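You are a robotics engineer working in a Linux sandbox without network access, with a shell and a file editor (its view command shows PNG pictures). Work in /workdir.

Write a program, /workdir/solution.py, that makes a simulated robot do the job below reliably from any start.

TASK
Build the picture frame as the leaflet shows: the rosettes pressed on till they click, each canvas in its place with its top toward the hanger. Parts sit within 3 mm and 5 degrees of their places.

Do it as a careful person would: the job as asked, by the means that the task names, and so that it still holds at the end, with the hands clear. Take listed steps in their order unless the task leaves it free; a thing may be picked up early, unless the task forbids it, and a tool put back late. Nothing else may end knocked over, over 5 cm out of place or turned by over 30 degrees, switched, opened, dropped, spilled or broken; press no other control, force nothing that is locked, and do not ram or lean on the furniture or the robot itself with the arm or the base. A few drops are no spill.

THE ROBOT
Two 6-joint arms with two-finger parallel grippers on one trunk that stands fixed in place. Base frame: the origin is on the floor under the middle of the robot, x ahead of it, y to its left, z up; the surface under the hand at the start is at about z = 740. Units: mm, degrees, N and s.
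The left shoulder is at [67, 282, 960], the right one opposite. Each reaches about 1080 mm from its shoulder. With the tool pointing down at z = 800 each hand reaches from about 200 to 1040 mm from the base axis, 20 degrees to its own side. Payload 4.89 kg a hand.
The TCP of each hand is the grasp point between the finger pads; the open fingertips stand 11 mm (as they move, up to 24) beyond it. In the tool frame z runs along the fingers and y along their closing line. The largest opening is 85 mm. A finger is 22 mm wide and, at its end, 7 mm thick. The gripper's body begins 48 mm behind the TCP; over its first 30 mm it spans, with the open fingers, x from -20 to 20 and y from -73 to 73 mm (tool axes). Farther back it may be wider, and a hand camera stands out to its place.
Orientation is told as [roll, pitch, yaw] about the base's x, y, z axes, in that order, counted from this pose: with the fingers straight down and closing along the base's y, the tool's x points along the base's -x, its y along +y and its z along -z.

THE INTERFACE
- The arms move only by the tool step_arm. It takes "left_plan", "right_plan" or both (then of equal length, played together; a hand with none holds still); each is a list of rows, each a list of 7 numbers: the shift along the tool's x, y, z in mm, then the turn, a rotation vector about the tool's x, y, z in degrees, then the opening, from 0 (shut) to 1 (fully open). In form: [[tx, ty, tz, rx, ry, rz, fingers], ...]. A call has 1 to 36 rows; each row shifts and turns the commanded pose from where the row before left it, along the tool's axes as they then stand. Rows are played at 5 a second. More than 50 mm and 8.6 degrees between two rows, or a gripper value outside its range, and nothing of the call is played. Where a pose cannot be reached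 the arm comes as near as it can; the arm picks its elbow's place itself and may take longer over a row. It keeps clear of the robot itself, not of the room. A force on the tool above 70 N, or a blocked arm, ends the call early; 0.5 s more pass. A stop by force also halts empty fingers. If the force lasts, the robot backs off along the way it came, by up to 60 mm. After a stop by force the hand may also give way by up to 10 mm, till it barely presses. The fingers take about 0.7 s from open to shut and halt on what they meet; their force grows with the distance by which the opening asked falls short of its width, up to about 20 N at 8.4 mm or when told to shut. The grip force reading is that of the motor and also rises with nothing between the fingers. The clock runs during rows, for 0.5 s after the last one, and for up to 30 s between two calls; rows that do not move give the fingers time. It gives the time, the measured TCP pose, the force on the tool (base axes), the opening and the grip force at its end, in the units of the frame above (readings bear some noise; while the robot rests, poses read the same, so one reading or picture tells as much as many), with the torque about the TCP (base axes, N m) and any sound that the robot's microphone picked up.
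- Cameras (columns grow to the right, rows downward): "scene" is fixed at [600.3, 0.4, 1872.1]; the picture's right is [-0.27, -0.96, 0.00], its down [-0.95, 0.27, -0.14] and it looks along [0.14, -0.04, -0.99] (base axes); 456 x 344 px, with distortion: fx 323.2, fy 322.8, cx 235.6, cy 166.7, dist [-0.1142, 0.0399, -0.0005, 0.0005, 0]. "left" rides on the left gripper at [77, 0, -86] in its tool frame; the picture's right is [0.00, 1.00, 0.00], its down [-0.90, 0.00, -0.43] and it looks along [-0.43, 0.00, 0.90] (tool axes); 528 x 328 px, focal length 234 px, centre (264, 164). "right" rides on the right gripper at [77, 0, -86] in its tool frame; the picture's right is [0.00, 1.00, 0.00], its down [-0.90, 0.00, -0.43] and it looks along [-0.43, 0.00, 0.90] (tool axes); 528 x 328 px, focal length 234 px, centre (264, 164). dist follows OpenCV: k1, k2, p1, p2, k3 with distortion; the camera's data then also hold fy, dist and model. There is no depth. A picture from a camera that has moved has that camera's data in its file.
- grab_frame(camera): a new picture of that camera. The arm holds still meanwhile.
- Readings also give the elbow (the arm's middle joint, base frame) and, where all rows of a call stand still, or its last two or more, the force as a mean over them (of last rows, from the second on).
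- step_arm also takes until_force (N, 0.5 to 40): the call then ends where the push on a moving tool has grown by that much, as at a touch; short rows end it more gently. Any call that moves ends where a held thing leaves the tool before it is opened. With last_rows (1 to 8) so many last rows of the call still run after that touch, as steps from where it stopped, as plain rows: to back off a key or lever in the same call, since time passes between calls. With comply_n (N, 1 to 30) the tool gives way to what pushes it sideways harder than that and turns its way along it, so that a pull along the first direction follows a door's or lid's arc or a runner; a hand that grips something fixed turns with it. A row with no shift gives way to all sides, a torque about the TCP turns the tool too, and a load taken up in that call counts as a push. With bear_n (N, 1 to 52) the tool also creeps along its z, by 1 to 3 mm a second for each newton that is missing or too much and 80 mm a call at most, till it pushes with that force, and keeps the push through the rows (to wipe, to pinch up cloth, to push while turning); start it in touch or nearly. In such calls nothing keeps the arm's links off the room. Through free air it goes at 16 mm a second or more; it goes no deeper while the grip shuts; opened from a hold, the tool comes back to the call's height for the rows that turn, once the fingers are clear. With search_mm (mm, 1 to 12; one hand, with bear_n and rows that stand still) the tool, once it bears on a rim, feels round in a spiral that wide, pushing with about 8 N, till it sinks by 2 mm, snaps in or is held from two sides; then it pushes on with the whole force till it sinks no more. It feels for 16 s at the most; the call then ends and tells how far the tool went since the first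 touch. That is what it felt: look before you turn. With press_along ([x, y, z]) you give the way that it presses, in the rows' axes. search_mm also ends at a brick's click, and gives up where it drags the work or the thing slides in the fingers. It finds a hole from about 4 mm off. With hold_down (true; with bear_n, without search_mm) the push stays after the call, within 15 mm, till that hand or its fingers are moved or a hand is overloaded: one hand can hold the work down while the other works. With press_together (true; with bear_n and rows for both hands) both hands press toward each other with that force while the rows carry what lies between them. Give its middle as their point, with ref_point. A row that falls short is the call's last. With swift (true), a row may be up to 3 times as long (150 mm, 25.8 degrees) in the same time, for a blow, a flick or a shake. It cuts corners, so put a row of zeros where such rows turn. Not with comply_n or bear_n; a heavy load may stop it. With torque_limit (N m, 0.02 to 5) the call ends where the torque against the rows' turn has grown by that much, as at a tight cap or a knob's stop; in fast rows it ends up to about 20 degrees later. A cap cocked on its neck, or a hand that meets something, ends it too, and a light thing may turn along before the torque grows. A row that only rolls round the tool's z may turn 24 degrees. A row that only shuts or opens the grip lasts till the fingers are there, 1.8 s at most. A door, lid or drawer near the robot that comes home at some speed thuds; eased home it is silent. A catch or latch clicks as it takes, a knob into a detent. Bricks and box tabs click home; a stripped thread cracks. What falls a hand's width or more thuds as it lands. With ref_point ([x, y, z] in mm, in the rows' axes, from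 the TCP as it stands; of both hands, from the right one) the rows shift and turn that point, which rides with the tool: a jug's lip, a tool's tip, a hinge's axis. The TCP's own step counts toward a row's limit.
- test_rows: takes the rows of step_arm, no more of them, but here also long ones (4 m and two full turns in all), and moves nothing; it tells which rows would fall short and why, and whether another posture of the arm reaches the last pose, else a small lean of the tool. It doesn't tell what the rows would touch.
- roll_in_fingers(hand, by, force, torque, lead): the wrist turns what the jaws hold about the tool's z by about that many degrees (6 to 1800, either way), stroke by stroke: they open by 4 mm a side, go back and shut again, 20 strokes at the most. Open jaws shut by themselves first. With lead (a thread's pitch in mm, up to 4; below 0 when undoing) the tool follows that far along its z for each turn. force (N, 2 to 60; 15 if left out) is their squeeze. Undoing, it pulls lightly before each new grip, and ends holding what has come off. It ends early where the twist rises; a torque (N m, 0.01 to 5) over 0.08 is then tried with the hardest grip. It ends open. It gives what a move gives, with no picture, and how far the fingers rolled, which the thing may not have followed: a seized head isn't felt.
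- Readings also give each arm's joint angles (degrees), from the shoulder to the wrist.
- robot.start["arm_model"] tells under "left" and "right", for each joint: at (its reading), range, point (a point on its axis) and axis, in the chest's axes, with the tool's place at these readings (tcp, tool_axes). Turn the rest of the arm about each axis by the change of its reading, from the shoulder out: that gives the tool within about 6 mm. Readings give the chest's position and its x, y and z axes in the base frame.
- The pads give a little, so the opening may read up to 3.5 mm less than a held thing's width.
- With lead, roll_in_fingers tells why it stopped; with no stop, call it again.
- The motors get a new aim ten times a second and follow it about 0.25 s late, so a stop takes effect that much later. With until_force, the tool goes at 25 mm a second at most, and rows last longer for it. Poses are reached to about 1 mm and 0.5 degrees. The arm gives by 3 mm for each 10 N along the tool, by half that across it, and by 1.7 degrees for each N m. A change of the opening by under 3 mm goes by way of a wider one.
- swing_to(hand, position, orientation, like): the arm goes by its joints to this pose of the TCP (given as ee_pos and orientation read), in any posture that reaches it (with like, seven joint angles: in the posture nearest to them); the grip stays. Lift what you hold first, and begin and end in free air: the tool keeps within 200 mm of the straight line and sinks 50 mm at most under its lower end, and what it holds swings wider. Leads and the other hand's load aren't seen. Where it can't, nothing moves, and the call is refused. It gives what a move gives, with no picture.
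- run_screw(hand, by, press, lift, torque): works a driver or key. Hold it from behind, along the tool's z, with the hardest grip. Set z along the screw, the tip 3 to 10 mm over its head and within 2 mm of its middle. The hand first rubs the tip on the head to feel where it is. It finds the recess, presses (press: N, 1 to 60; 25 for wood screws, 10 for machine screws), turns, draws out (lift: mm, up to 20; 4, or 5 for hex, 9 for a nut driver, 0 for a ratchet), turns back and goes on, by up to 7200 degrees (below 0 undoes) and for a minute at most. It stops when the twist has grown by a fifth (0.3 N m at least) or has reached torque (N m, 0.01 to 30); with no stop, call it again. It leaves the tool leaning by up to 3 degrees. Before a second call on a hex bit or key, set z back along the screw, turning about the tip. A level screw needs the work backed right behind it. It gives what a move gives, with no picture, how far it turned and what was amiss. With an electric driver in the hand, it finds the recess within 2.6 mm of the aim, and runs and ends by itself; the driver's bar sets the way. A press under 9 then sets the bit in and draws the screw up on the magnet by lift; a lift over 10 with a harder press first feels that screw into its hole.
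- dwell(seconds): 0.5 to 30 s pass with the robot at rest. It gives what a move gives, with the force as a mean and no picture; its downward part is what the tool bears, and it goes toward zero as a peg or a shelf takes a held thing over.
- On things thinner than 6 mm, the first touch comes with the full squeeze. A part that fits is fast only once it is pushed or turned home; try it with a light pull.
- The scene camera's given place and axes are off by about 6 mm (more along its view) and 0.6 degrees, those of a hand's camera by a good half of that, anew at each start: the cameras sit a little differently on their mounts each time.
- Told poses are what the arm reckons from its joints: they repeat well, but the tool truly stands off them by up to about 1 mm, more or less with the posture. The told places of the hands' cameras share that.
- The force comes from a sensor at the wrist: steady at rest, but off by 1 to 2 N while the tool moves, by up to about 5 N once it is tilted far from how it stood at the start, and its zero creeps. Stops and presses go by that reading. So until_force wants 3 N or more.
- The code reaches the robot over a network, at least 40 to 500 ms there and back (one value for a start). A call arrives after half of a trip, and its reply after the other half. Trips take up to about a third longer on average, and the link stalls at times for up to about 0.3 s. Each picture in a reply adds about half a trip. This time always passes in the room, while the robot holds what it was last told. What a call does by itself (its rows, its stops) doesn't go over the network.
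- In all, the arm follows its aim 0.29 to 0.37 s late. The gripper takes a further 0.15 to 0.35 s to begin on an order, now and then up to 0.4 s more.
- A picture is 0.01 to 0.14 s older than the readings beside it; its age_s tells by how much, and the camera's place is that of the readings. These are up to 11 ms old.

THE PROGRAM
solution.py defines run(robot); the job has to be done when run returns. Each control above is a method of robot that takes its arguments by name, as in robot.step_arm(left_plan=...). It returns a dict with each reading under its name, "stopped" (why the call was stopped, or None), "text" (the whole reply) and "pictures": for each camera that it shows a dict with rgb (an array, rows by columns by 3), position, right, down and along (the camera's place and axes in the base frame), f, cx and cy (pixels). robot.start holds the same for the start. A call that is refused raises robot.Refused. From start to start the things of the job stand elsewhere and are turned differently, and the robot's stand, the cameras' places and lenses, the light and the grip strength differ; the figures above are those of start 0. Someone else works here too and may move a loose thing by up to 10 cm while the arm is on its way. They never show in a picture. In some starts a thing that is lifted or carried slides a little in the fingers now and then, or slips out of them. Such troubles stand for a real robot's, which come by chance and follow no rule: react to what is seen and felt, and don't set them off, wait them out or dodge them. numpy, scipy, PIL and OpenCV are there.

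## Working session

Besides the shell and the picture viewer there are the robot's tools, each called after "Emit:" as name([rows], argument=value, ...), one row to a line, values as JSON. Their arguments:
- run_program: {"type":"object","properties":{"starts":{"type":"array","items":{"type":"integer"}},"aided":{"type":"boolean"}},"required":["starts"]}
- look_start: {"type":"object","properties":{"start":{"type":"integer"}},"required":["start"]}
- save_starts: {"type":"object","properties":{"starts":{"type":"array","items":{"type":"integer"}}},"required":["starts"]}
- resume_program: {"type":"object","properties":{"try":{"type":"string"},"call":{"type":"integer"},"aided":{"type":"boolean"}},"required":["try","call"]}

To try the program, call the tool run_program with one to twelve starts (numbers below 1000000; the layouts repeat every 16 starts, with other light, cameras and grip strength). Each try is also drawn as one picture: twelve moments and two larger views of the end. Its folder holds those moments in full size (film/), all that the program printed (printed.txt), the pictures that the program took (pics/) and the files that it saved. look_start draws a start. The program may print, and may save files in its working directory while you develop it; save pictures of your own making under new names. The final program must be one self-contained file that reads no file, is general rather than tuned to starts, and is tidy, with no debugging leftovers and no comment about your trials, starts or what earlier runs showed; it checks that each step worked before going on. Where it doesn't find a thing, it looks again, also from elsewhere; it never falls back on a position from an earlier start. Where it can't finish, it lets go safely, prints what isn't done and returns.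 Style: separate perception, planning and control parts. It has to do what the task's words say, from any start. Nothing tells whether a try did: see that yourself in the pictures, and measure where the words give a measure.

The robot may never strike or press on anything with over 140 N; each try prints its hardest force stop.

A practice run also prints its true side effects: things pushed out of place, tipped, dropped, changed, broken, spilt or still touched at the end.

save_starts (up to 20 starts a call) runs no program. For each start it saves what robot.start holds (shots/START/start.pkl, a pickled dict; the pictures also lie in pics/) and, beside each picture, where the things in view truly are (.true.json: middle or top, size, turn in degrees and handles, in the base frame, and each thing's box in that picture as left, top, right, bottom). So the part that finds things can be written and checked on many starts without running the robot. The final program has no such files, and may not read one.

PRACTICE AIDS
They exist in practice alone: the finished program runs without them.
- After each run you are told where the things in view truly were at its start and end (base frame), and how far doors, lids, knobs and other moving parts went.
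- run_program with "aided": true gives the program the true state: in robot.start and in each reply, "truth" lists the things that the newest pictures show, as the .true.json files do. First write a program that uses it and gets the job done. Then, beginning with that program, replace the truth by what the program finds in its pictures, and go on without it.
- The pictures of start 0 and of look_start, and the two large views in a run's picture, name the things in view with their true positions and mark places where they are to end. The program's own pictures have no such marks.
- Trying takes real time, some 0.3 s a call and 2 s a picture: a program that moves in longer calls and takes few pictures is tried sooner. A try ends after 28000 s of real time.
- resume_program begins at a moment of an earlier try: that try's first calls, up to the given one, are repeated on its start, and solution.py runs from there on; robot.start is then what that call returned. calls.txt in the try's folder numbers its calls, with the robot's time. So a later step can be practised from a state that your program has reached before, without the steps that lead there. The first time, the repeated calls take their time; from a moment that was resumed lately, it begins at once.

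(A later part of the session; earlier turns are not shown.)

```bash
cd /workdir && cat src/d_planning.py
```

```text
# ======================================================================================
# Planning
# ======================================================================================

CARRY_HEIGHT = TABLE_Z + 42     # of the lowest point of a hand or its load between two places
APPROACH = 45.0                 # height of a hand over its grip before it goes down
LEANS = np.arange(-45, 46, 7.5)
STEEP_LEANS = (-45, 50, 55)
SIDE_LEANS = (-24, -20, -16, -10, 10, 16, 20, 24)
SKEWS = (-32, -24, -16, 16, 24, 32)
FERRY_COST = 2.0
DRAG_LENGTHS = (10, 18, 30, 45, 62, 85)
DRAG_HEADINGS = (90, 270, 0, 180, 45, 135, 225, 315)
CELL_RUN = 18.0                 # how far the shut fingers slide from the middle of a cell to its long wall
WIDE_SLACK, NARROW_SLACK = 14.0, 7.0    # by which the fingers open wider than a part that they take
RELEASE_SLACK = 3.0             # by which the fingers open to let go of a part in the frame
SIDE_TIPPING, BACK_TIPPING = 60.0, 97.5     # by which a hand turns a fallen rosette toward upright
MEETING_POINT = (720, 0, 830)   # where one hand passes a fallen part to the other
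MEETING_RUN = 70.0              # how far the hands come straight up to it


class Arm:
    """The reach of one arm."""
    HAND_LENGTH, WRIST_LENGTH, SIDE_OFFSET = 242.0, 99.7, 133.3
    MAX_STRETCH, MAX_ROLL, MIN_WRIST_Z = 809.0, 168.0, TABLE_Z + 85

    def __init__(self, name, start):
        self.name = name
        self.side = 1 if name == "left" else -1
        self.base = np.array(start["chest position"]) + start["arm_model"][name]["point"][0]
        self.leaflet = None

    def posture(self, tools):
        """For tool poses: the span from shoulder to wrist, the last joint's angle, and the wrist's height."""
        ahead = tools[..., :3, 2]
        wrist = tools[..., :3, 3] - self.HAND_LENGTH * ahead - self.base
        heading = (np.arctan2(wrist[..., 1], wrist[..., 0])
                   + self.side * np.arcsin(self.SIDE_OFFSET / np.hypot(wrist[..., 0], wrist[..., 1])))
        normal = np.stack([-np.sin(heading), np.cos(heading), np.zeros_like(heading)], -1)
        link = np.cross(ahead, normal)
        wrist = wrist - self.WRIST_LENGTH * link / np.linalg.norm(link, axis=-1, keepdims=True)
        roll = np.arctan2((normal * tools[..., :3, 0]).sum(-1), (normal * tools[..., :3, 1]).sum(-1))
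        return np.sqrt((wrist ** 2).sum(-1) - self.SIDE_OFFSET ** 2), np.degrees(roll), wrist[..., 2] + self.base[2]

    def reaches(self, tools, spare=0.0):
        stretch, roll, height = self.posture(tools)
        return ((stretch <= self.MAX_STRETCH - spare) & (abs(roll) <= self.MAX_ROLL - spare)
                & (height >= self.MIN_WRIST_Z) & (self.side * tools[..., 1, 3] > -320))

    def works_at(self, tools, spare=0.0):
        """Whether it reaches these poses, and those from which it comes down to them."""
        return self.reaches(tools, spare) & self.reaches(raised(tools, APPROACH), spare)

    @property
    def rest(self):
        return pose((560, 560 * self.side, 1000), TOOL_DOWN)

    def off_leaflet(self, tool, outline):
        """A tool pose, drawn back as far as an outline (tool frame) would touch the leaflet."""
        if self.leaflet is None:
            return tool
        return pose(-self.leaflet.depth_of(apply(tool, outline)) * self.leaflet.foot[:3, 0]) @ tool

    def viewpoint(self, target, span, yaw=0.0, pitch=0.0):
        """A tool pose whose camera looks at the target from that far, leaning as much as reach requires."""
        outward = np.cross(target - self.base, UP)
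        outward /= np.linalg.norm(outward)
        for lean in np.arange(0, 46, 5):
            rotation = twist(np.r_[0, 0, 0, lean * outward])[:3, :3] @ turn("z", yaw) @ turn("y", pitch) @ TOOL_DOWN
            tool = pose(target, rotation @ CAMERA_MOUNT[:3, :3]) @ pose((0, 0, -span)) @ inverse(CAMERA_MOUNT)
            tool = self.off_leaflet(tool, hand_points(MAX_OPENING))
            if self.reaches(tool) and apply(tool, hand_points(MAX_OPENING))[:, 2].min() > CARRY_HEIGHT - 5:
                return tool
        return None


@cache
def hand_points(gap):
    """Points on the outside of a hand with its camera, in the tool frame."""
    outline = Shape(4.0)
    for low, high in hand_boxes(gap):
        outline.block(low, high)
    directions = np.array([d for d in itertools.product((-1, 0, 1), repeat=3) if any(d)], float)
    housing = CAMERA_MOUNT[:3, 3] + 32 * directions / np.linalg.norm(directions, axis=1, keepdims=True)
    coupling = [circle(39, 16) + (0, 0, z) for z in (-78, -105, -130)]
    return np.vstack([outline.edges[0], corners_of(hand_boxes(gap)), housing, *coupling])


def is_clear(points, obstacles, margin):
    """Whether the points can come straight down without touching the table or a level (shape, pose)."""
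    points = points[points[:, 2] < CARRY_HEIGHT]
    for shape, place in obstacles:
        local = apply(inverse(place), points)[:, None]
        low, high = shape.boxes[:, 0], shape.boxes[:, 1]
        over = ((local[..., :2] > low[:, :2] - margin) & (local[..., :2] < high[:, :2] + margin)).all(2)
        if (over & (local[..., 2] < high[:, 2] + 1)).any():
            return False
    return bool((points[:, 2] > TABLE_Z + 0.5).all())


@dataclass(eq=False)
class Grip:
    """One way to hold a part. Poses are those of the tool in the part's frame."""
    approach: np.ndarray    # as the fingers shut
    held: np.ndarray        # once the pads have set the part straight
    width: float
    cost: float
    slacks: tuple = (WIDE_SLACK, NARROW_SLACK)

    def points(self, tool, slack):
        """The hand's outline at a tool pose, from open by slack to shut on the part."""
        return apply(tool, np.vstack([hand_points(self.width), hand_points(self.width + slack)]))


def leaning_grip(kind, shift, yaw, width, lean):
    """The tool pose that centres the pads' contact on the part, with the tool leaning about their closing line."""
    rotation = turn("y", lean) @ TOOL_DOWN
    along, up = np.meshgrid(np.linspace(-FINGER_HALF_WIDTH, FINGER_HALF_WIDTH, 45), np.linspace(0, 20, 41))
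    pad = np.c_[along.ravel(), np.zeros(along.size), finger_length(width) - up.ravel()] @ rotation.T
    height = kind.tip_height - pad[:, 2].min()
    touching = pad[pad[:, 2] + height < kind.size[2]]
    return level(shift, 0, 0, yaw) @ pose((-touching[:, 0].mean(), 0, height), rotation)


@cache
def grips_for(kind):
    """The grips that are exact enough to set a part into its place, cheapest first."""
    grips = []
    for (shift, yaw, width), lean in itertools.product(kind.grips, LEANS):
        tool = leaning_grip(kind, shift, yaw, width, lean)
        slope = max(sighting_slope(kind, inverse(tool) @ pose((slide, 0, 0)), width) for slide in (-3, 3))
        cost = (lean / 28) ** 2 + (shift / 70) ** 2 + min(0.7 * slope, 3) + 0.4 * (width > 60)
        if apply(tool, hand_points(width))[:, 2].min() > 1 and apply(tool, CAMERA_MOUNT[:3, 3])[2] > 62:
            grips.append(Grip(tool, tool, width, cost))
    return sorted(grips, key=lambda grip: grip.cost)


def steep_grips(kind):
    for (shift, yaw, width), lean in itertools.product(kind.grips, STEEP_LEANS):
        for skew in (0, kind.symmetry / 2) if kind is ROSETTE else (0,):
            tool = leaning_grip(kind, shift, yaw + skew, width, lean)
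            yield Grip(tool, tool, width, 1 + (lean / 28) ** 2 + (shift / 70) ** 2)


def turned_about_tips(grip, rotation):
    tips = pose(apply(grip.held, (0, 0, finger_length(grip.width))))
    return tips @ pose(rotation=rotation) @ inverse(tips) @ grip.held


def sideways_grips(kind):
    """The tool leans to a finger's side; the pads tip the bar as they shut."""
    for grip, lean in itertools.product(grips_for(kind), SIDE_LEANS):
        tool = turned_about_tips(grip, turn("x", lean))
        tool = raised(tool, 1.0 - grip.points(tool, NARROW_SLACK)[:, 2].min())
        tips = apply(tool, [(x, y, finger_length(grip.width)) for y in (-grip.width / 2, grip.width / 2)
                            for x in (-FINGER_HALF_WIDTH, FINGER_HALF_WIDTH)])
        if tips[:, 2].reshape(2, 2).min(1).max() < kind.size[2] - 2.8:
            yield Grip(tool, grip.held, grip.width, grip.cost + 2 + (lean / 12) ** 2, (NARROW_SLACK,))


def skew_grips(kind):
    """The tool stands askew; the pads swing the bar round on the table as they shut."""
    for grip, skew in itertools.product(grips_for(kind), SKEWS):
        angle = np.radians(abs(skew))
        slack = round(grip.width * (1 / np.cos(angle) - 1) + 2 * FINGER_HALF_WIDTH * np.tan(angle) + WIDE_SLACK)
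        if grip.held[2, 2] > -0.85:
            yield Grip(turned_about_tips(grip, turn("z", skew)), grip.held, grip.width,
                       grip.cost + 5 + (skew / 15) ** 2, (slack,))


def shifted_grips(kind):
    """Grips near a canvas' ends, and shallow ones that stay over the walls of a cell that it has fallen into."""
    shifts = [(x, 0, 0) for x in CANVAS_END_GRIPS] + [(0, 0, CANVAS_RELEASE + 0.4)]
    for grip, shift in itertools.product(grips_for(kind), shifts):
        if abs(grip.held[:3, 1] @ shift) < 1:
            yield Grip(pose(shift) @ grip.held, pose(shift) @ grip.held, grip.width, grip.cost + 3)


@cache
def fetching_grips_for(kind):
    """The exact grips and rougher ones that reach farther, cheapest first."""
    grips = [*grips_for(kind), *steep_grips(kind)]
    if kind.motif:
        grips += shifted_grips(kind)
    if kind.landmarks:
        grips += [*sideways_grips(kind), *skew_grips(kind)]
    return sorted(grips, key=lambda grip: grip.cost)


@cache
def presses():
    """Poses of the shut hand with its fingertips on the origin, the most upright first."""
    result = []
    leans_and_offsets = (0, 0), (0, 5), (15, 0), (30, 0), (45, 0), (55, 0)
    for (lean, offset), yaw in itertools.product(leans_and_offsets, range(0, 360, 30)):
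        tool = pose(rotation=turn("y", lean) @ TOOL_DOWN)
        points = apply(tool, hand_points(0))
        touch = points[points[:, 2] < points[:, 2].min() + 0.1].mean(0)
        result.append(level(0, 0, 0, yaw) @ pose((0, offset, 0) - touch) @ tool)
    return result


def drag_ways(place, headings=DRAG_HEADINGS):
    for length, heading in itertools.product(DRAG_LENGTHS, headings):
        yield length * turn("z", yaw_of(place) + heading)[:, 0]


def tipped(kind, grip):
    """The pose over a spot of the table from which a fallen rosette drops a turn nearer to upright."""
    place = pose(rotation=turn("y", -SIDE_TIPPING if kind.righted is ROSETTE else -BACK_TIPPING))
    points = apply(place, np.vstack([kind.shape.edges[0], grip.points(grip.held, NARROW_SLACK)]))
    return raised(place, 1.5 - points[:, 2].min())


@dataclass(eq=False)
class Handover:
    """A fallen bar or canvas goes to the other hand, which takes it a quarter turn nearer to upright."""
    place: np.ndarray       # of the part as the giver knows it
    taker: Arm
    grip: Grip
    righted_place: np.ndarray


@dataclass(eq=False)
class Move:
    """One carry. The part goes to a slot, or to a spot on the table, or else it is turned toward upright."""
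    arm: Arm
    part: Part
    turned: float           # by which of its symmetries the part's frame is turned for the grip
    grip: Grip
    slack: float            # by which the fingers open wider than the part
    cost: float
    slot: Slot = None
    spot: np.ndarray = None

    @property
    def source(self):
        return self.part.place @ level(0, 0, 0, self.turned)


@dataclass(eq=False)
class Drag:
    """The shut fingers bear on a part, or else on the frame, and draw it to where the hands can work."""
    arm: Arm
    tool: np.ndarray        # at the first touch
    way: np.ndarray
    part: Part = None


@dataclass(eq=False)
class Layout:
    """Where everything is thought to be."""
    board: np.ndarray
    table_map: TableMap
    loose: list = field(default_factory=list)
    fitted: dict = field(default_factory=dict)  # slot: the pose of its part in the board's frame

    def open_slots(self):
        """The empty slots of the first step that is not done."""
        steps = ([slot for slot in step if slot not in self.fitted] for step in STEPS)
        return next((slots for slots in steps if slots), [])

    def missing(self):
        """How many parts of each kind are known neither in the frame nor on the table."""
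        needed = Counter(slot.kind for slot in SLOTS if slot not in self.fitted)
        return needed - Counter(part.kind.upright for part in self.loose)

    def lacking(self):
        """The missing kinds that the present step needs."""
        return [kind for kind in self.missing() if any(slot.kind is kind for slot in self.open_slots())]

    def seat(self, slot):
        """Where the slot's part belongs. A short divider goes by the notch of the long one, as that stands."""
        shift = np.zeros(3)
        if slot.kind is SHORT_DIVIDER and SPINE in self.fitted:
            notch = slot.seat[:3, 3] * (1, 0, 0)
            shift = (apply(self.fitted[SPINE], notch) - notch) * (1, 1, 0)
        return self.board @ pose(shift) @ slot.seat

    def frame(self, without=None):
        """The board and what is on it, as (shape, pose)."""
        return [(BOARD.shape, self.board)] + [(slot.kind.shape, self.board @ place)
                                              for slot, place in self.fitted.items() if slot is not without]

    def ideal_frame(self):
        """The same with each part in the middle of its play, as far as a finger would nudge it."""
        return [(BOARD.shape, self.board)] + [(slot.kind.shape, self.board @ slot.seat) for slot in self.fitted]

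    def bodies(self, without=None):
        return self.frame() + [(part.kind.shape, part.place) for part in self.loose if part is not without]

    def near(self, place, without=None):
        return [body for body in self.bodies(without)
                if distance(body[1], place) < 230 + np.linalg.norm(body[0].corners[-1])]

    def leaves_room(self, points, tool, without=None):
        """Whether some points round a tool pose are clear of the table and of all that is on it."""
        return is_clear(points, self.near(tool, without), 2.0) and not self.table_map.leaflet.depth_of(points)


class Planner:
    """Chooses arms, grips and the order of the parts within a step."""

    def __init__(self, arms, layout):
        self.arms, self.layout = arms, layout
        self.shunned = []   # tool poses under which something has gone wrong

    def shuns(self, tool):
        return any(distance(tool, other) < 8 and angle_between(tool, other) < 5 for other in self.shunned)

    def placings(self, slot):
        """The (arm, grip) with which a part can be set into the slot, cheapest first."""
        seat = raised(self.layout.board @ slot.seat, slot.kind.release_height)
        obstacles = self.layout.ideal_frame()
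        result = []
        for grip in grips_for(slot.kind):
            tool = seat @ grip.held
            arms = [arm for arm in self.arms if arm.works_at(tool, spare=3)]
< truncated lines 319-335 >
...andover(self, giver, kind, grip):
        """How an arm that holds a fallen part by that grip can pass it on, or None."""
        taker = next(arm for arm in self.arms if arm is not giver)
        for swing in (0, -20, 20, -40, 40):
            place = level(*MEETING_POINT, swing) @ pose(rotation=turn("x", -45 * giver.side))
            place = place @ level(0, 0, 0, 90 - 90 * giver.side)
            righted_place = place @ kind.stance @ inverse(kind.righted.stance)
            for other in fetching_grips_for(kind.righted):
                apart = abs(grip.held[0, 3] - other.held[0, 3])
                ways = ((giver, place @ grip.held), (taker, righted_place @ other.held))
                if apart > 39 and max(grip.held[2, 2], other.held[2, 2]) < -0.999 and all(
                        arm.reaches(tool @ pose((0, 0, -back)), 10) for arm, tool in ways for back in (0, MEETING_RUN)):
                    return Handover(place, taker, other, righted_place)
        return None

    def rightings(self, kind):
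        """The (arm, grip) with which a fallen part can be turned toward upright, cheapest first."""
        ways = [(arm, grip) for grip in grips_for(kind) for arm in self.arms]
        if kind.upright is not ROSETTE:
            return [(arm, grip) for arm, grip in ways if grip.held[2, 2] < -0.999 and self.handover(arm, kind, grip)]
        releases = [tipped(kind, grip) @ grip.held for _, grip in ways]
        return [way for way, tool in zip(ways, releases) if tool[2, 2] < -0.37 and (tool @ CAMERA_MOUNT)[2, 3] > 55]

    def picking(self, arm, part, grip, way=(0, 0, 0)):
        """(turn, slack) with which the arm can take a part by the grip, or None. The part may be thought moved."""
        for turned in np.arange(0, 360, part.kind.symmetry):
            tool = pose(way) @ part.place @ level(0, 0, 0, turned) @ grip.approach
            if not arm.works_at(tool, spare=-5 * (grip.cost > 3.5)) or self.shuns(tool):
                continue
            for slack in np.minimum(grip.slacks, MAX_OPENING - grip.width):
                points = grip.points(tool, slack)
                if grip.approach is not grip.held:
                    swept = apply(tool @ inverse(grip.held), part.kind.shape.edges[0])
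                    points = np.vstack([points, np.maximum(swept, (-np.inf, -np.inf, TABLE_Z + 1))])
                if self.layout.leaves_room(points, tool, without=part):
                    return turned, slack
        return None

    def direct(self, part, ways, slot):
        """A carry by the first of some (arm, grip) with which the part can be taken, or None."""
        for arm, grip in ways:
            found = self.picking(arm, part, grip)
            if found:
                travel = distance(part.place, self.layout.seat(slot)) if slot else 0
                return Move(arm, part, found[0], grip, found[1], slot=slot,
                            cost=grip.cost + 0.3 * (found[1] < WIDE_SLACK) + travel / 2000)
        return None

    def free_spots(self, part):
        """Level poses on the bare table, with room for the fingers all round."""
        table_map = self.layout.table_map
        free = table_map.top & ~table_map.covered_by(Part(BOARD, self.layout.board), 20)
        for other in self.layout.loose:
            if other is not part:
                free &= ~table_map.covered_by(other, 0)
        for tool in self.shunned:
            free &= np.linalg.norm(table_map.points[..., :2] - tool[:2, 3], axis=2) > 15
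        room = cv2.distanceTransform(free.astype(np.uint8), cv2.DIST_L2, 3) * table_map.STEP > 24
        spots = np.array([level(x, y, TABLE_Z, yaw) for x in range(660, 961, 20) for y in range(-520, 521, 20)
                          for yaw in range(0, 360, 15)])
        length, width, _ = part.kind.size
        outline = np.array([(x, y, 0, 1) for x in np.linspace(-length / 2, length / 2, 9)
                            for y in (-width / 2, 0, width / 2)])
        points = np.einsum("nij,kj->nki", spots, outline)
        return spots[table_map.lookup(room, points).all(1)]

    def cheapest_release(self, part, width, tools, costs):
        """The index of the cheapest of some tool poses at which a hand has room to let go of a part, or None."""
        for index in np.argsort(costs)[:min(300, np.isfinite(costs).sum())]:
            points = apply(tools[index], hand_points(width + NARROW_SLACK))
            if self.layout.leaves_room(points + max(3.5, TABLE_Z + 1 - points[:, 2].min()) * UP, tools[index], part):
                return index
        return None

    def resting_spot(self, arm, load, tool, attitude=pose()):
        """The pose at which a load can be set down with the least travel, or None. It may be asked to be tilted."""
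        part = Part(load.kind, tool @ load.held)
        spots = self.free_spots(part) @ attitude
        tools = spots @ inverse(load.held)
        effort = np.linalg.norm(tools[:, :3, 3] - tool[:3, 3], axis=1) - 40 * (tools[:, :3, 0] @ tool[:3, 0])
        effort += np.maximum(spots[:, 0, 3] - 820, 0)
        index = self.cheapest_release(part, load.width, tools, np.where(arm.works_at(tools, spare=10), effort, np.inf))
        return None if index is None else spots[index]

    def ferry(self, part, ways):
        """A carry to a spot on the table from which the part can go on by one of some (arm, grip)."""
        spots = self.free_spots(part)
        onward = np.full(len(spots), np.inf)
        for arm, grip in ways[:12]:
            onward = np.minimum(onward, np.where(arm.works_at(spots @ grip.held, spare=10), grip.cost, np.inf))
        detour = sum(np.linalg.norm(spots[:, :2, 3] - end[:2, 3], axis=1) for end in (part.place, self.layout.board))
        best = None
        for grip, arm in itertools.product(fetching_grips_for(part.kind), self.arms):
            floor = FERRY_COST + 0.4 * grip.cost
            if not np.isfinite(onward).any() or best and floor + onward.min() >= best.cost - 0.3:
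                break
            found = self.picking(arm, part, grip)
            if found:
                tools = spots @ grip.held
                costs = np.where(arm.works_at(tools, spare=6), floor + onward + detour / 2000, np.inf)
                index = self.cheapest_release(part, grip.width, tools, costs)
                if index is not None and (best is None or costs[index] < best.cost):
                    best = Move(arm, part, found[0], grip, found[1], costs[index], spot=spots[index])
        return best

    def can_take(self, part, way=(0, 0, 0)):
        return any(self.picking(arm, part, grip, way) for grip in grips_for(part.kind) for arm in self.arms)

    def can_slide(self, part, way, bodies):
        """Whether a part can slide so far without leaving the table or running into one of the bodies."""
        table_map = self.layout.table_map
        heights = [clearance(part.kind, pose(share * way) @ part.place, bodies) for share in np.linspace(0, 1, 8)]
        return (min(heights) > min(heights[0], 0) - 3.2
                and table_map.lookup(table_map.top, apply(part.place, part.kind.shape.corners) + way).all())

    def pressing(self, touch, way, part=None):
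        """A drag along a way for which a hand has room, with its fingertips at the given pose; or None."""
        for press, arm in itertools.product(presses(), self.arms):
            tools = [pose(share * way) @ touch @ press for share in (0, 0.5, 1)]
            if not self.shuns(tools[0]) and arm.works_at(np.array(tools)).all() and all(
                    self.layout.leaves_room(apply(raised(tool, 1.5), hand_points(0)), tool, part)
                    for tool in (tools if part else tools[:1])):
                return Drag(arm, tools[0], way, part)
        return None

    def part_drags(self, part):
        """Drags that let a hand take a part which is hemmed in or out of reach; then those that lead up to one."""
        def slides(start):
            moved, bodies = replace(part, place=pose(start) @ part.place), self.layout.near(part.place, without=part)
            return (way for way in drag_ways(part.place) if self.can_slide(moved, way, bodies))

        def freeing(start):
            return (way for way in slides(start) if all(self.can_take(part, start + k * way) for k in (0.75, 1)))

        if not self.can_take(part):
            leading = (way for way in slides(np.zeros(3)) if next(freeing(0.75 * way), None) is not None)
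            for way in itertools.chain(freeing(np.zeros(3)), leading):
                yield self.pressing(part.place @ pose(part.kind.size[2] * UP), way, part)

    def frame_drags(self):
        """Drags that bring the frame within reach if it is not. The fingers pull on the wall of an empty cell."""
        def is_within_reach(way):
            planner = Planner(self.arms, replace(layout, board=pose(way) @ layout.board))
            return all(planner.placings(slot) for slot in SLOTS if slot not in layout.fitted)

        layout = self.layout
        if is_within_reach(np.zeros(3)):
            return
        cells = [layout.seat(slot) for slot in STEPS[-1] if slot not in layout.fitted]
        cells.sort(key=lambda cell: distance(cell, layout.board) + cell[0, 3] / 100)
        for way in drag_ways(layout.board, DRAG_HEADINGS[:2]):
            if (self.can_slide(Part(BOARD, layout.board), way, [(part.kind.shape, part.place) for part in layout.loose])
                    and is_within_reach(0.75 * way)):
                yield from (self.pressing(cell, way * (1 + CELL_RUN / np.linalg.norm(way))) for cell in cells)

    def move_for(self, part, ways, slot=None):
        """The carry by one of some (arm, grip), or one that makes it possible or much easier; or None."""
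        move = self.direct(part, ways, slot)
        if ways and (move is None or move.cost > FERRY_COST + ways[0][1].cost + 0.3):
            options = [option for option in (move, self.ferry(part, ways)) if option]
            move = min(options, key=lambda option: option.cost, default=None)
        return move

    def moves_to(self, slots, parts):
        """The carries of the best pairing of parts with slots, cheapest first."""
        costs, placings = np.full((len(slots), len(parts)), 1e6), [self.placings(slot) for slot in slots]
        for (i, slot), (j, part) in itertools.product(enumerate(slots), enumerate(parts)):
            if part.kind is slot.kind and placings[i]:
                move = self.direct(part, placings[i], slot)
                costs[i, j] = min(move.cost if move else np.inf, FERRY_COST + placings[i][0][1].cost + 0.5)
        for i, j in sorted(zip(*linear_sum_assignment(costs)), key=lambda pair: costs[pair]):
            if costs[i, j] < 1e6:
                yield self.move_for(parts[j], placings[i], slots[i])

    def next_move(self, slots):
        """The next carry toward filling these slots, or None. Parts that have fallen or gone astray go first."""
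        parts = [part for part in self.layout.loose if any(part.kind.upright is slot.kind for slot in slots)]
        moves = itertools.chain(
            (self.move_for(part, self.rightings(part.kind)) for part in parts if part.kind.righted),
            self.moves_to(slots, [part for part in parts if part.is_stray]), self.moves_to(slots, parts),
            *map(self.part_drags, parts), self.frame_drags())
        return next((move for move in moves if move), None)


class Aim:
    """Where round its seen place a seat may truly lie, given the tries that have missed it."""
    OFFSETS = np.linspace(-2.5, 2.5, 51)

    def __init__(self, play):
        self.play = play
        self.belief = np.outer(*((1 + (self.OFFSETS / spread) ** 2 / 4) ** -2.5 for spread in (0.5, 0.35)))

    def _chances(self, offset, blur):
        """For each true offset of the seat, the chance that a try at the given offset goes in."""
        return ndtr((self.OFFSETS - offset + self.play) / blur) - ndtr((self.OFFSETS - offset - self.play) / blur)

    def missed(self, along, across):
        self.belief *= 1 - 0.9 * np.outer(self._chances(along, 0.2), self._chances(across, 0.2))

    @property
    def best(self):
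        """The most promising offset from the seat, as a pose."""
        chances = self._chances(self.OFFSETS[:, None], 0.3)
        chance = chances @ self.belief @ chances.T
        return level(*self.OFFSETS[list(np.unravel_index(chance.argmax(), chance.shape))], 0)


def dipping_path(seat, corner):
    """Poses of a canvas that dip one of its corners into the cell, push the walls aside with it, and level it."""
    low = pose((35 * corner[0], 25 * corner[1], 0))
    dipped = low @ pose(rotation=turn("y", 6 * corner[0]) @ turn("x", -8.5 * corner[1])) @ inverse(low)
    stations = ((-2.0, 30, dipped), (-2.0, 15, dipped), (-2.0, 6.5, dipped), (1.4, 6.5, dipped), (1.4, 6.5, pose()),
                (0.1, 6.5, pose()), (0.1, CANVAS_RELEASE, pose()))
    return [seat @ pose((*np.multiply(corner, push), height)) @ tilt for push, height, tilt in stations]


def yaw_and_lean(tool):
    """Splits a tool's orientation into a turn about the upright and a lean in the turned frame."""
    axis = np.cross(-UP, tool[:3, 2])
    lean = axis / (np.linalg.norm(axis) + 1e-12) * np.degrees(np.arccos(np.clip(-tool[2, 2], -1, 1)))
    yaw = yaw_of(twist(np.r_[0, 0, 0, -lean])[:3, :3] @ tool[:3, :3] @ TOOL_DOWN)
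    return yaw, turn("z", -yaw) @ lean


def route(arm, start, goal, outline):
    """Tool poses from start to goal that keep an outline (tool frame) over the parts and off the leaflet."""
    def made_safe(tool):
        tool = arm.off_leaflet(raised(tool, max(0, CARRY_HEIGHT - apply(tool, outline)[:, 2].min())), outline)
        inward = np.r_[arm.base[:2] - tool[:2, 3], 0]
        while arm.posture(tool)[0] > arm.MAX_STRETCH + 1:
            tool = pose(3 * inward / np.linalg.norm(inward)) @ tool
        return tool

    def at_height_of(tool, other):
        return raised(tool, max(0, other[2, 3] - tool[2, 3]))

    (yaw, lean), (goal_yaw, goal_lean) = yaw_and_lean(start), yaw_and_lean(goal)
    if distance(start, goal) < 12 and angle_between(start, goal) < 4:
        return [goal]
    candidates = []
    for swing in wrap(goal_yaw - yaw) + np.array([0, -360, 360]):
        count = 2 + int(max(distance(start, goal) / 35, abs(swing) / 7, np.linalg.norm(goal_lean - lean) / 7))
        tools = [made_safe(pose(start[:3, 3] + share * (goal[:3, 3] - start[:3, 3]), turn("z", yaw + share * swing))
                           @ twist(np.r_[0, 0, 0, lean + share * (goal_lean - lean)]) @ pose(rotation=TOOL_DOWN))
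                 for share in np.linspace(0, 1, count)]
        candidates.append((abs(np.unwrap(arm.posture(np.array(tools))[1], period=360)).max(), tools))
        if candidates[-1][0] < 174:
            break
    tools = min(candidates, key=lambda candidate: candidate[0])[1]
    return [at_height_of(start, tools[0]), *tools, at_height_of(goal, tools[-1]), goal]
```

```bash
cd /workdir && cat src/e_control.py src/dev.py src/inject.py
```

```text
# ======================================================================================
# Control
# ======================================================================================

class Setback(Exception):
    """A step did not work, but the job can go on after a fresh look."""


class FrameLost(Setback):
    """The frame does not show where it was thought to be."""


@dataclass
class Load:
    """What a hand holds."""
    kind: Kind
    held: np.ndarray    # its pose in the tool frame
    width: float        # between the pads
    early_touches: int = 0

    @classmethod
    def taken(cls, kind, grip, place):
        """The load once the pads have centred and straightened a part at that place in the tool frame."""
        pinched = np.array([apply(grip.held, (0, 0, finger_length(grip.width)))[0], 0, kind.size[2] / 2])
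        middle = apply(place, pinched) * (1, 0, 1)
        return cls(kind, pose(middle, grip.held[:3, :3].T) @ pose(-pinched), grip.width)

    @property
    def pinch(self):
        """The point of its underside below the pads, in its own frame."""
        return apply(inverse(self.held), (0, 0, finger_length(self.width) - 4)) * (1, 1, 0)


class Hand:
    """Moves one arm and takes the pictures of its camera."""
    ROWS_PER_CALL = 36

    def __init__(self, robot, name):
        self.robot, self.name = robot, name
        self.arm = Arm(name, robot.start)
        self.camera = Camera(CAMERA_MOUNT)
        self.reading = robot.start
        self.opening = MAX_OPENING
        self.load = None
        self.clicked = False

    @property
    def tool(self):
        angles = Rotation.from_euler("xyz", self.reading[self.name + "_orientation"], degrees=True)
        return pose(self.reading[self.name + "_ee_pos"], angles.as_matrix() @ TOOL_DOWN)

    @property
    def gap(self):
        return self.reading[self.name + "_finger_gap"]

    @property
    def force(self):
        return np.array(self.reading[self.name + "_force"])

    @property
    def outline(self):
        """Points round the hand and its load, in the tool frame."""
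        if self.load is None:
            return hand_points(round(self.opening))
        return np.vstack([hand_points(self.load.width), apply(self.load.held, self.load.kind.shape.corners)])

    @property
    def is_holding(self):
        return self.load is not None and -4 < self.gap - self.load.width < 3

    def check_load(self):
        if not self.is_holding:
            raise Setback(f"the {self.load.kind.name} has left the fingers")

    def listen(self, reply):
        self.reading = {**self.reading, **reply}
        self.clicked |= "snap" in reply["text"] or "click" in reply["text"]
        return reply

    def look(self):
        picture = self.listen(self.robot.grab_frame(camera=self.name))["pictures"][self.name]
        return View(picture, self.camera, self.tool[:3, 3], self.load.width if self.is_holding else self.gap)

    def play(self, rows, **options):
        """Plays rows of shifts and turns. Returns why they were stopped, or None."""
        plan = [[*map(float, row), self.opening / MAX_OPENING] for row in rows]
        for first in range(0, len(plan), self.ROWS_PER_CALL):
            rows_of_call = {self.name + "_plan": plan[first:first + self.ROWS_PER_CALL]}
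            stopped = self.listen(self.robot.step_arm(**rows_of_call, **options))["stopped"]
            if stopped:
                return stopped
        return None

    def follow(self, tools, stride=35.0, swing=7.0, **options):
        """Goes through the poses in rows of at most stride mm and swing degrees."""
        rows, last = [], self.tool
        for tool in tools:
            way = untwist(inverse(last) @ tool)
            count = int(np.ceil(max(np.linalg.norm(way[:3]) / stride, np.linalg.norm(way[3:]) / swing) - 1e-3))
            stops = [twist(way * i / max(count, 1)) for i in range(count + 1)]
            rows += [untwist(inverse(a) @ b) for a, b in zip(stops, stops[1:])]
            last = tool if count else last
        return self.play(rows or [np.zeros(6)], **options)

    def travel(self, goal, opening=None):
        """Goes to a pose over the parts. The fingers take the new opening on the way."""
        if opening is not None:
            self.opening = opening
        stopped = self.follow(route(self.arm, self.tool, goal, self.outline))
        if stopped:
            raise Setback(f"the {self.name} arm was stopped: {stopped}")

    def rise(self, least=0.0):
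        """Goes straight up until it is over the parts."""
        height = max(least, CARRY_HEIGHT - apply(self.tool, self.outline)[:, 2].min())
        if height > 0:
            self.follow([raised(self.tool, min(height, 5)), raised(self.tool, height)], stride=14)

    def set_opening(self, opening):
        self.opening = float(np.clip(opening, 0, MAX_OPENING))
        self.play([np.zeros(6)])

    def let_go(self, slack):
        self.set_opening(self.load.width + slack)
        self.load = None
        self.rise(30)

    def back_off(self):
        """Opens and draws back along its fingers."""
        self.load = None
        self.set_opening(self.gap + WIDE_SLACK)
        self.follow([self.tool @ pose((0, 0, -MEETING_RUN))], stride=14)

    def lower(self, height, force=4.0, stride=1.2):
        """Goes straight down to that height of the TCP. Returns whether it got there without a touch."""
        return not self.follow([raised(self.tool, height - self.tool[2, 3])], stride=stride, until_force=force)

    def bear_down(self, rows, force, **options):
        self.play(rows, bear_n=force, press_along=[float(v) for v in -self.tool[2, :3]], **options)

    def feel_for_pegs(self):
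        """Bears down and feels round in a spiral until the load sinks in."""
        self.bear_down([np.zeros(6)] * 4, 10, search_mm=4)

    def slide(self, way):
        """Bears down lightly, slides along a way (base frame) and eases off."""
        count = int(np.clip(np.linalg.norm(way) / 2, 5, 30))
        shares = (0, *[1 / count] * count, 0)
        self.bear_down([np.r_[share * way @ self.tool[:3, :3], 0, 0, 0] for share in shares], 3.5)
        self.follow([raised(self.tool, 1.2)])

    def miss(self, goal):
        """How the middle of the load stands off where it would at the goal, and its ends by its yaw."""
        now, wanted = self.tool @ self.load.held, goal @ self.load.held
        swing = np.radians(wrap(yaw_of(now) - yaw_of(wanted)))
        return now[:3, 3] - wanted[:3, 3], abs(swing) * self.load.kind.size[0] / 2

    def settle(self, goal, play):
        """Works the load onto its goal. The joints stick, so each try swings those that have to move."""
        for attempt in range(7):
            shift, swing = self.miss(goal)
            tolerance = 0.15 + 0.3 * play + 0.04 * attempt
            if swing > tolerance:
                aim = self.tool @ twist(untwist(inverse(self.tool) @ goal) * 0.8)
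                loosen = twist((0, 0, 0, 0, 0, 1.2))
            elif np.hypot(*shift[:2]) + swing / 2 > 1.1 * tolerance:
                aim, loosen = pose(-0.6 * shift) @ self.tool, pose()
            else:
                return
            self.follow([pose((0, 1.5, 3)) @ aim @ loosen, raised(aim, 1.5), aim])


class Hands:
    """Both hands. One of them works while the other waits out of its way."""

    def __init__(self, robot):
        self.robot = robot
        self.left, self.right = Hand(robot, "left"), Hand(robot, "right")
        self.active = self.left

    def __iter__(self):
        return iter((self.left, self.right))

    def use(self, name):
        self.active = getattr(self, name)
        for hand in self:
            if hand is not self.active and distance(hand.tool, hand.arm.rest) > 20:
                hand.travel(hand.arm.rest, MAX_OPENING)
        return self.active

    def nearest(self, place):
        return self.use("left" if place[1, 3] > 0 else "right")

    def overview(self):
        """A picture of the fixed camera, with both hands out of its way."""
        self.park()
        return Overview(self.robot.grab_frame(camera="scene")["pictures"]["scene"])

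    def hand_over(self, plan):
        """Passes the load of the active hand to the other one, which is the active hand from then on."""
        giver, taker, grip = self.active, getattr(self, plan.taker.name), plan.grip
        giver.travel(plan.place @ inverse(giver.load.held))
        giver.check_load()
        goal = plan.righted_place @ grip.held
        taker.travel(goal @ pose((0, 0, -MEETING_RUN)), grip.width + 2 * WIDE_SLACK)
        if not taker.follow([goal], stride=5, until_force=8):
            taker.set_opening(0)
            taker.load = Load(giver.load.kind.righted, inverse(grip.held), grip.width)
        if not taker.is_holding:
            taker.back_off()
            raise Setback(f"the {taker.name} hand did not get the {giver.load.kind.name}")
        giver.back_off()
        return self.use(taker.name)

    def park(self):
        for hand in self:
            hand.rise()
            hand.opening = MAX_OPENING
            hand.follow(route(hand.arm, hand.tool, hand.arm.rest, hand.outline))


# ---- development aids (not part of the final program) ----
import resource, pickle, time, os, sys, traceback
np.set_printoptions(precision=2, suppress=True, linewidth=220)
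DEV = dict(n=0, calls=0, log=[], views=[], t0=time.time())
def _log(*a):
    DEV['log'].append(f"[{DEV['calls']}] " + ' '.join(str(x) for x in a))
def _mv(a, b):
    return untwist(inverse(a) @ b)
def _wrap(owner, name, after=None, before=None):
    old = owner[name] if isinstance(owner, dict) else getattr(owner, name)
    def new(*a, **k):
        s = before(*a, **k) if before else None
        r = old(*a, **k)
        if after: after(r, s, *a, **k)
        return r
    if isinstance(owner, dict): owner[name] = new
    else: setattr(owner, name, new)
class _Robot:
    def __init__(s, r): s.r = r; s.start = r.start; s.Refused = r.Refused
    def grab_frame(s, **k):
        DEV['calls'] += 1; t = time.time(); r = s.r.grab_frame(**k); DEV['tp'] = DEV.get('tp', 0) + time.time() - t
        return r
    def step_arm(s, **k):
        if DEV['calls'] > (1300 if 'truth' in s.start else 1000): raise SystemError('call cap')
        DEV['calls'] += 1; t = time.time(); r = s.r.step_arm(**k); DEV['ts'] = DEV.get('ts', 0) + time.time() - t
        h = 'left' if 'left_plan' in k else 'right'
        opt = {a: b for a, b in k.items() if 'plan' not in a and a != 'press_along'}
        extra = [l for l in r['text'].split('\n') if not any(l.startswith(p) for p in ('left_', 'right_', 'clock', 'chest'))]
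        _log('   step', h, len(k[h + '_plan']), opt or '', 't', r['clock'], r[h + '_ee_pos'], r[h + '_orientation'], 'F', r[h + '_force'], 'M', r[h + '_moment'], 'gap', r[h + '_finger_gap'], ' | '.join(extra)[:300])
        return r
def _look(v, s, hand):
    v.n = DEV['n']; DEV['n'] += 1
    DEV['views'].append(dict(n=v.n, call=DEV['calls'], hand=hand.name, rgb=v.rgb, tool=v.tool, gap=v.gap, focal=v.focal, centre=v.centre, mount=hand.camera.mount, table=hand.camera.table_colour, fits=[]))
    _log('   look', v.n)
_wrap(Hand, 'look', _look)
_KINDS = {k.name: k for k in [BOARD] + [k for s in SLOTS for k in stances_of(s.kind)]}
_SHAPES = {id(k.shape): k.name for k in _KINDS.values()}
def _note(views, what, kind, before, after, support, occ=()):
    if DEV.get('quiet'): return
    for v in views:
        DEV['views'][v.n]['fits'].append(dict(what=what, kind=kind.name, before=before, after=after, support=support, occ=[(_SHAPES[id(s)], p) for s, p in occ]))
    _log('  ', what, kind.name, [v.n for v in views], f'sup {support:.2f}', 'moved', _mv(before, after), 'at', after[:3, 3], f'{yaw_of(after):.1f}')
G = globals()
_wrap(G, 'fit_lying', lambda r, s, views, part, occluders=(), *a, **k: _note(views, 'lying', part.kind, part.place, r[0], r[1], occluders))
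_wrap(G, 'track_held', lambda r, s, view, kind, held, keen, occ=(): _note([view], 'held', kind, view.tool @ held, view.tool @ r[0], r[1], occ))
_wrap(G, 'fit_held', lambda r, s, view, kind, held, doubt, *a: _log('      try', doubt, f'{r[1]:.2f}', _mv(held, r[0])))
_wrap(G, 'fit_frame', lambda r, s, views, bodies, occ=(), *a, **k: _note(views, 'board', BOARD, bodies[0][1], r[0], r[1], list(occ) + bodies[1:]))
_wrap(G, 'fit_fitted', lambda r, s, views, kind, place, occ, play=2: _note(views, 'fitted' if play > 1 else 'wall', kind, place, r[0], r[1], occ))
_wrap(G, 'calibrate', lambda r, s, views, board: _log('calibrate', len(views), None if r is None else (r[:3, 3], yaw_of(r)), _mv(CAMERA_MOUNT, views[0].camera.mount)))
_wrap(G, 'detect', lambda r, s, *a, **k: _log('detect', [(p.kind.name, p.place[:2, 3].round().tolist(), round(yaw_of(p.place)), round(float(p.score), 2)) for p in r]))
_wrap(G, 'hanger_side', lambda r, s, *a: _log(f'hanger {r:.2f}'))
_wrap(Search, 'presence', lambda r, s, S, kind, place: _log(f'   presence {kind.name} {r:.2f}') if r < 0.1 and r != 0 and not DEV.get('quiet') else None)
def _quiet(*a, **k): DEV['quiet'] = DEV.get('quiet', 0) + 1
def _stray(r, s, S, kind, middles):
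    DEV['quiet'] -= 1
    DEV.setdefault('strays', []).append(dict(views=[v.n for v in S.views], kind=kind.name, occ=[(_SHAPES[id(a)], p) for a, p in S.bodies], middles=middles.astype('f4')))
    _log('STRAY', kind.name, [v.n for v in S.views], [(p.kind.name, p.place[:3, 3], round(yaw_of(p.place)), 'tilt', round(tilt_of(p.place)), round(float(p.score), 2)) for p in r])
def _stance(r, s, S, part):
    DEV['quiet'] -= 1
    DEV.setdefault('stances', []).append(dict(views=[v.n for v in S.views], kind=part.kind.name, place=part.place, occ=[(_SHAPES[id(a)], p) for a, p in S.bodies], result=(r.kind.name, r.place, r.score)))
    if not DEV['quiet']: _log('STANCE', r.kind.name, [v.n for v in S.views], r.place[:2, 3].round(), f'z{r.place[2, 3] - 740:.1f} tilt {tilt_of(r.place):.0f} {r.score:.2f}')
    for v in S.views: DEV['views'][v.n]['fits'].append(dict(what='stance', kind=r.kind.name, before=part.place, after=r.place, support=r.score, occ=DEV['stances'][-1]['occ']))
_wrap(Search, 'lie_of', _stance, _quiet)
_wrap(Search, 'strays', _stray, _quiet)
_build = Job.build
def _build_logged(job):
    try: _build(job)
    except Exception:
        _log(traceback.format_exc()); print(traceback.format_exc()[-700:]); raise
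Job.build = _build_logged
_wrap(Aim, 'missed', lambda r, s, aim, a, b: _log(f'   touch {a:.2f} {b:.2f} next', aim.best[:2, 3]))
_wrap(Planner, 'dipping_paths', lambda r, s, *a: _log('   dip paths', len(r), [round(tilt_of(p[0] @ inverse(p[-1]))) for p in r]))
_wrap(Hand, 'miss', lambda r, s, hand, goal: _log('   miss', r[0], f'{r[1]:.2f}'))
_wrap(Job, 'height_over_seat', lambda r, s, *a: _log(f'   height {r:.1f}' if len(a) == 3 else f'   corner {r:.1f}'))
_wrap(G, 'motif_match', lambda r, s, view, kind, *a, **k: _log('   motif', kind.name, np.array(r)))
def _gs(g):
    y, l = yaw_and_lean(g.approach); return f"x{apply(g.held,(0,0,24))[0]:.0f} yaw{y:.0f} lean{l[1]:.0f} side{l[0]:.0f} w{g.width:.0f}"
def _state(job):
    L = job.layout
    return dict(cams={n: (h.camera.mount, 0, h.camera.table_colour, h.opening) for n, h in ((h.name, h) for h in job.hands)}, board=L.board,
                loose=[(p.kind.name, p.place) for p in L.loose], fitted={SLOTS.index(s): p for s, p in L.fitted.items()})
def _carry(job, move, *a, **k):
    DEV.setdefault('states', {})[DEV['calls']] = _state(job); DEV['map'] = job.layout.table_map.top
    _log('CARRY', move.part.kind.name, move.part.place[:2, 3], move.arm.name, _gs(move.grip), 'slack', move.slack, '->', move.slot.label if move.slot else 'turn over' if move.spot is None else ('spot', move.spot[:2, 3], round(yaw_of(move.spot))), f'cost {move.cost:.2f} real {time.time()-DEV["t0"]:.0f}s')
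_wrap(Job, 'carry', None, _carry)
_wrap(Job, 'drag', None, lambda job, d: (DEV.setdefault('states', {}).update({DEV['calls']: _state(job)}), _log('CARRY DRAG', d.part.kind.name if d.part else 'frame', d.tool[:3, 3], d.arm.name, d.way)))
_old_init = Setback.__init__
def _sb(self, *a): _old_init(self, *a); _log('SETBACK', *a)
Setback.__init__ = _sb
_run = run
def run(robot):
    try:
        _run(_Robot(robot))
    except Exception:
        _log(traceback.format_exc()); print(traceback.format_exc()[-700:])
    finally:
        open('log.txt', 'w').write('\n'.join(DEV['log']) + '\n')
        pickle.dump({k: DEV.get(k) for k in ('views', 'states', 'map', 'strays', 'stances')}, open('dev.pkl', 'wb'))
        print('calls', DEV['calls'], 'views', DEV['n'], f'real {time.time()-DEV["t0"]:.0f}s (steps {DEV.get("ts",0):.0f} pics {DEV.get("tp",0):.0f} cpu {time.process_time():.0f} mem {resource.getrusage(0).ru_maxrss//1024})')
# ---- fault injection (development only): lets parts fall to exercise the recovery ----
_insert = Job.insert
def _plan(job):
    rng = np.random.default_rng(int(abs(job.hands.left.robot.start['left_ee_pos'][0] * 10 + job.hands.left.camera.mount[0, 3] * 1e4)))
    plan = {}
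    plan[('rosette', int(rng.integers(4)))] = (rng.choice(['table', 'frame']), True)
    plan[[('long divider', 0), ('short divider', 0), ('short divider', 1)][rng.integers(3)]] = (rng.choice(['table', 'frame']), rng.random() < 0.75)
    plan[(['long rail', 'short rail'][rng.integers(2)], int(rng.integers(2)))] = (rng.choice(['part', 'frame', 'table']), None)
    plan[('canvas', int(rng.integers(6)))] = (rng.choice(['part', 'frame', 'frame']), False)
    DEV['plan'], DEV['rng'], DEV['count'] = plan, rng, Counter()
def _faulty(job, hand, slot):
    if 'truth' not in hand.robot.start: return _insert(job, hand, slot)
    if 'plan' not in DEV: _plan(job)
    name = 'canvas' if slot.kind.motif else slot.kind.name; rng = DEV['rng']
    key = (name, DEV['count'][name]); DEV['count'][name] += 1
    if key not in DEV['plan']: return _insert(job, hand, slot)
    where, tilted = DEV['plan'][key]; L = job.layout; load = hand.load
    if tilted is None: tilted = where == 'table'
    start, seat = hand.tool @ load.held, L.seat(slot)
    for _ in range(300):
        if where == 'frame': xy = apply(L.board, (rng.uniform(-135, 135), rng.uniform(-75, 75), 0))[:2]
        elif where == 'part' and L.loose: xy = L.loose[rng.integers(len(L.loose))].place[:2, 3] + rng.uniform(-25, 25, 2)
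        else:
            spots = job.planner.free_spots(Part(slot.kind, start)); xy = spots[rng.integers(len(spots))][:2, 3]
        place = level(*xy, CARRY_HEIGHT, yaw_of(start) + rng.uniform(-60, 60))
        if tilted: place = place @ pose(rotation=turn('y' if name == 'rosette' else 'x', rng.choice([-1, 1]) * rng.uniform(45, 62)))
        tool = place @ inverse(load.held); pts = apply(tool, hand.outline)
        tool = raised(tool, max(0, CARRY_HEIGHT + 1 - pts[:, 2].min()))
        if hand.arm.reaches(tool, 15) and pts[:, 0].max() < 1040 and 680 < xy[0] < 980 and abs(xy[1]) < 480: break
    else: return _insert(job, hand, slot)
    hand.travel(tool)
    _log('INJECT', name, where, 'tilted' if tilted else 'level', xy.round())
    hand.opening = min(85, load.width + 16); step = np.r_[rng.uniform(-6, 6, 2), 0] @ tool[:3, :3]
    hand.play([np.r_[step, 0, 0, 0]] * 5)
    hand.check_load()
Job.insert = _faulty
_advance = Job.advance
def _hem(job, rng):
    L, P = job.layout, job.planner
    for i in rng.permutation(len(L.loose)):
        part = L.loose[i]
        if not P.can_take(part): continue
        for length in range(12, 86, 4):
            for heading in rng.permutation(8) * 45:
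                way = length * turn('z', yaw_of(part.place) + heading)[:, 0]
                if not P.can_slide(part, way * (1 + 3 / length), L.near(part.place, without=part)) or part.place[0, 3] + way[0] < 650: continue
                if any(P.picking(a, part, g, way) for g in grips_for(part.kind)[:60] for a in P.arms) or P.can_take(part, way): continue
                d = P.pressing(part.place @ pose(part.kind.size[2] * UP), way, part)
                if d:
                    _log('INJECT hem'); job.drag(d); return
def _mischief(job):
    if 'truth' in job.hands.left.robot.start and job.planner:
        if 'plan' not in DEV: _plan(job)
        rng, L, P = DEV['rng'], job.layout, job.planner
        if 'when' not in DEV:
            DEV['when'] = rng.choice([2, 2, 5, 10]); _hem(job, rng)
        if len(L.fitted) == DEV['when']:
            DEV['when'] = -1
            for length in (65, 45, 30):
                way = np.array([length, 0., 0])
                if P.can_slide(Part(BOARD, L.board), way * 1.15, [(p.kind.shape, p.place) for p in L.loose]):
                    slot = min(STEPS[-1], key=lambda s: (abs(s.seat[0, 3]), -L.seat(s)[0, 3]))
                    d = P.pressing(L.seat(slot), way + (18, 0, 0))
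                    if d:
                        _log('INJECT frame away'); job.drag(d); break
    _advance(job)
Job.advance = _mischief
```

```bash
cd /workdir && sed -n 312,340p src/d_planning.py; cat tmp/r029.txt; cat tmp/ends.py; python3 tmp/ends.py 029 tmp/r029.txt; cat runs/029_start224/printed.txt
```

```text
        """The (arm, grip) with which a part can be set into the slot, cheapest first."""
        seat = raised(self.layout.board @ slot.seat, slot.kind.release_height)
        obstacles = self.layout.ideal_frame()
        result = []
        for grip in grips_for(slot.kind):
            tool = seat @ grip.held
            arms = [arm for arm in self.arms if arm.works_at(tool, spare=3)]
            if arms and not self.shuns(tool) and is_clear(grip.points(tool, RELEASE_SLACK), obstacles, 0.7):
                result += [(arm, grip) for arm in arms]
        return result

    def has_room(self, arm, tool, width):
        """Whether a hand that holds something so wide can go down to about that pose at the frame."""
        points = apply(raised(tool, 3.5), hand_points(width))
        return arm.reaches(tool, spare=-5) and is_clear(points, self.layout.ideal_frame(), -0.5)

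    def dipping_paths(self, arm, slot, load):
        """The tool's ways to take a canvas into its cell. A corner between dividers is the best to go first."""
        corners = sorted(itertools.product((-1, 1), repeat=2), key=lambda corner: slot.seat[:2, 3] @ corner)
        paths = ([place @ inverse(load.held) for place in dipping_path(self.layout.seat(slot), corner)]
                 for corner in [*corners, (0, 0)])
        return [path for path in paths if all(self.has_room(arm, tool, load.width) for tool in path)]

    def handover(self, giver, kind, grip):
        """How an arm that holds a fallen part by that grip can pass it on, or None."""
        taker = next(arm for arm in self.arms if arm is not giver)
        for swing in (0, -20, 20, -40, 40):
            place = level(*MEETING_POINT, swing) @ pose(rotation=turn("x", -45 * giver.side))
            place = place @ level(0, 0, 0, 90 - 90 * giver.side)
224 898 -64 -91 955 -65 819 -63 889 64 885 -192 886 -64 887 -24 886 -103 917 16 917 -63 915 -144 857 17 856 -63 849 -143
225 856 8 -90 913 8 777 9 845 -119 846 136 844 9 844 -31 845 49 876 89 876 9 874 -71 815 89 815 10 814 -71
226 853 108 -91 774 109 910 107 843 236 839 -19 842 107 841 68 843 147 873 188 873 107 871 28 812 188 812 107 809 29
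227 853 1 -89 910 2 773 0 840 129 844 -126 841 2 841 41 842 -38 872 82 872 3 872 -77 809 82 811 2 811 -78
228 848 -100 -88 769 -102 905 -98 841 -228 834 27 838 -99 839 -139 836 -60 865 -19 867 -98 870 -178 804 -20 807 -100 808 -180
229 843 -27 -88 900 -26 764 -31 827 100 837 -155 831 -27 829 13 833 -67 858 54 862 -25 864 -107 797 52 800 -28 803 -107
230 845 28 -90 901 28 765 28 834 -99 833 155 833 29 833 68 833 -11 864 108 863 28 864 -51 803 108 803 29 802 -51
231 871 -45 -89 792 -47 928 -44 858 82 863 -173 859 -45 859 -5 860 -85 888 35 890 -44 890 -124 827 33 829 -45 830 -125
232 928 -90 -96 985 -97 849 -83 905 -216 931 38 917 -88 913 -128 922 -49 956 -13 948 -91 939 -170 895 -6 888 -85 878 -166
233 853 55 -90 910 55 774 56 843 183 841 -72 842 56 842 16 843 96 873 136 872 56 872 -25 812 135 812 56 812 -25
234 858 -45 -92 780 -42 915 -47 843 -173 852 83 848 -44 849 -4 846 -84 880 34 878 -46 875 -127 820 36 817 -44 814 -124
235 843 60 -92 764 63 900 59 828 -67 837 188 832 60 830 21 834 100 865 139 863 59 859 -19 804 141 802 61 798 -19
import sys,glob,json,numpy as np,cv2
run=sys.argv[1]; rows={int(l.split()[0]):np.array(l.split(),float) for l in open(sys.argv[2])}
tiles=[]
for n,v in rows.items():
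    x,y,yaw=v[1:4]; a=np.radians(yaw); ex=np.array([np.cos(a),np.sin(a),0]); ey=np.array([-np.sin(a),np.cos(a),0])
    c=np.array([x,y,765.])-11.5*ey
    u,w=np.meshgrid(np.arange(-160,160,.75),np.arange(115,-100,-.75))
    P=c+u[...,None]*ex+w[...,None]*ey
    best=None
    for f in sorted(glob.glob(f'runs/{run}_start{n}/pics/*.json'))[-6:]:
        if 'scene' in f or 'true' in f: continue
        d=json.load(open(f)); Q=P-np.array(d['position']); z=Q@np.array(d['along'])
        px=(Q@np.array(d['right']))/z*d['f']+d['cx']; py=(Q@np.array(d['down']))/z*d['f']+d['cy']
        im=cv2.imread(f.replace('.json','.png')); H,W=im.shape[:2]
        ins=((px>0)&(px<W)&(py>0)&(py<H*.72)).mean()
        if best is None or ins>=best[0]: best=(ins,cv2.remap(im,px.astype('f4'),py.astype('f4'),cv2.INTER_CUBIC),f)
    t=best[1]; cv2.putText(t,f'{n} {best[2].split("/")[-1][:-5]}',(4,14),0,.45,(0,255,255),1); tiles.append(t)
while len(tiles)%3: tiles.append(0*tiles[0])
cv2.imwrite('tmp/ends.png',np.vstack([np.hstack(tiles[i:i+3]) for i in range(0,len(tiles),3)]))
the right camera's views of the board do not agree
the fingers did not get round the short rail
the poppy canvas has left the fingers
the palm canvas has left the fingers
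the poppy canvas does not show in its place
the frame is built
```

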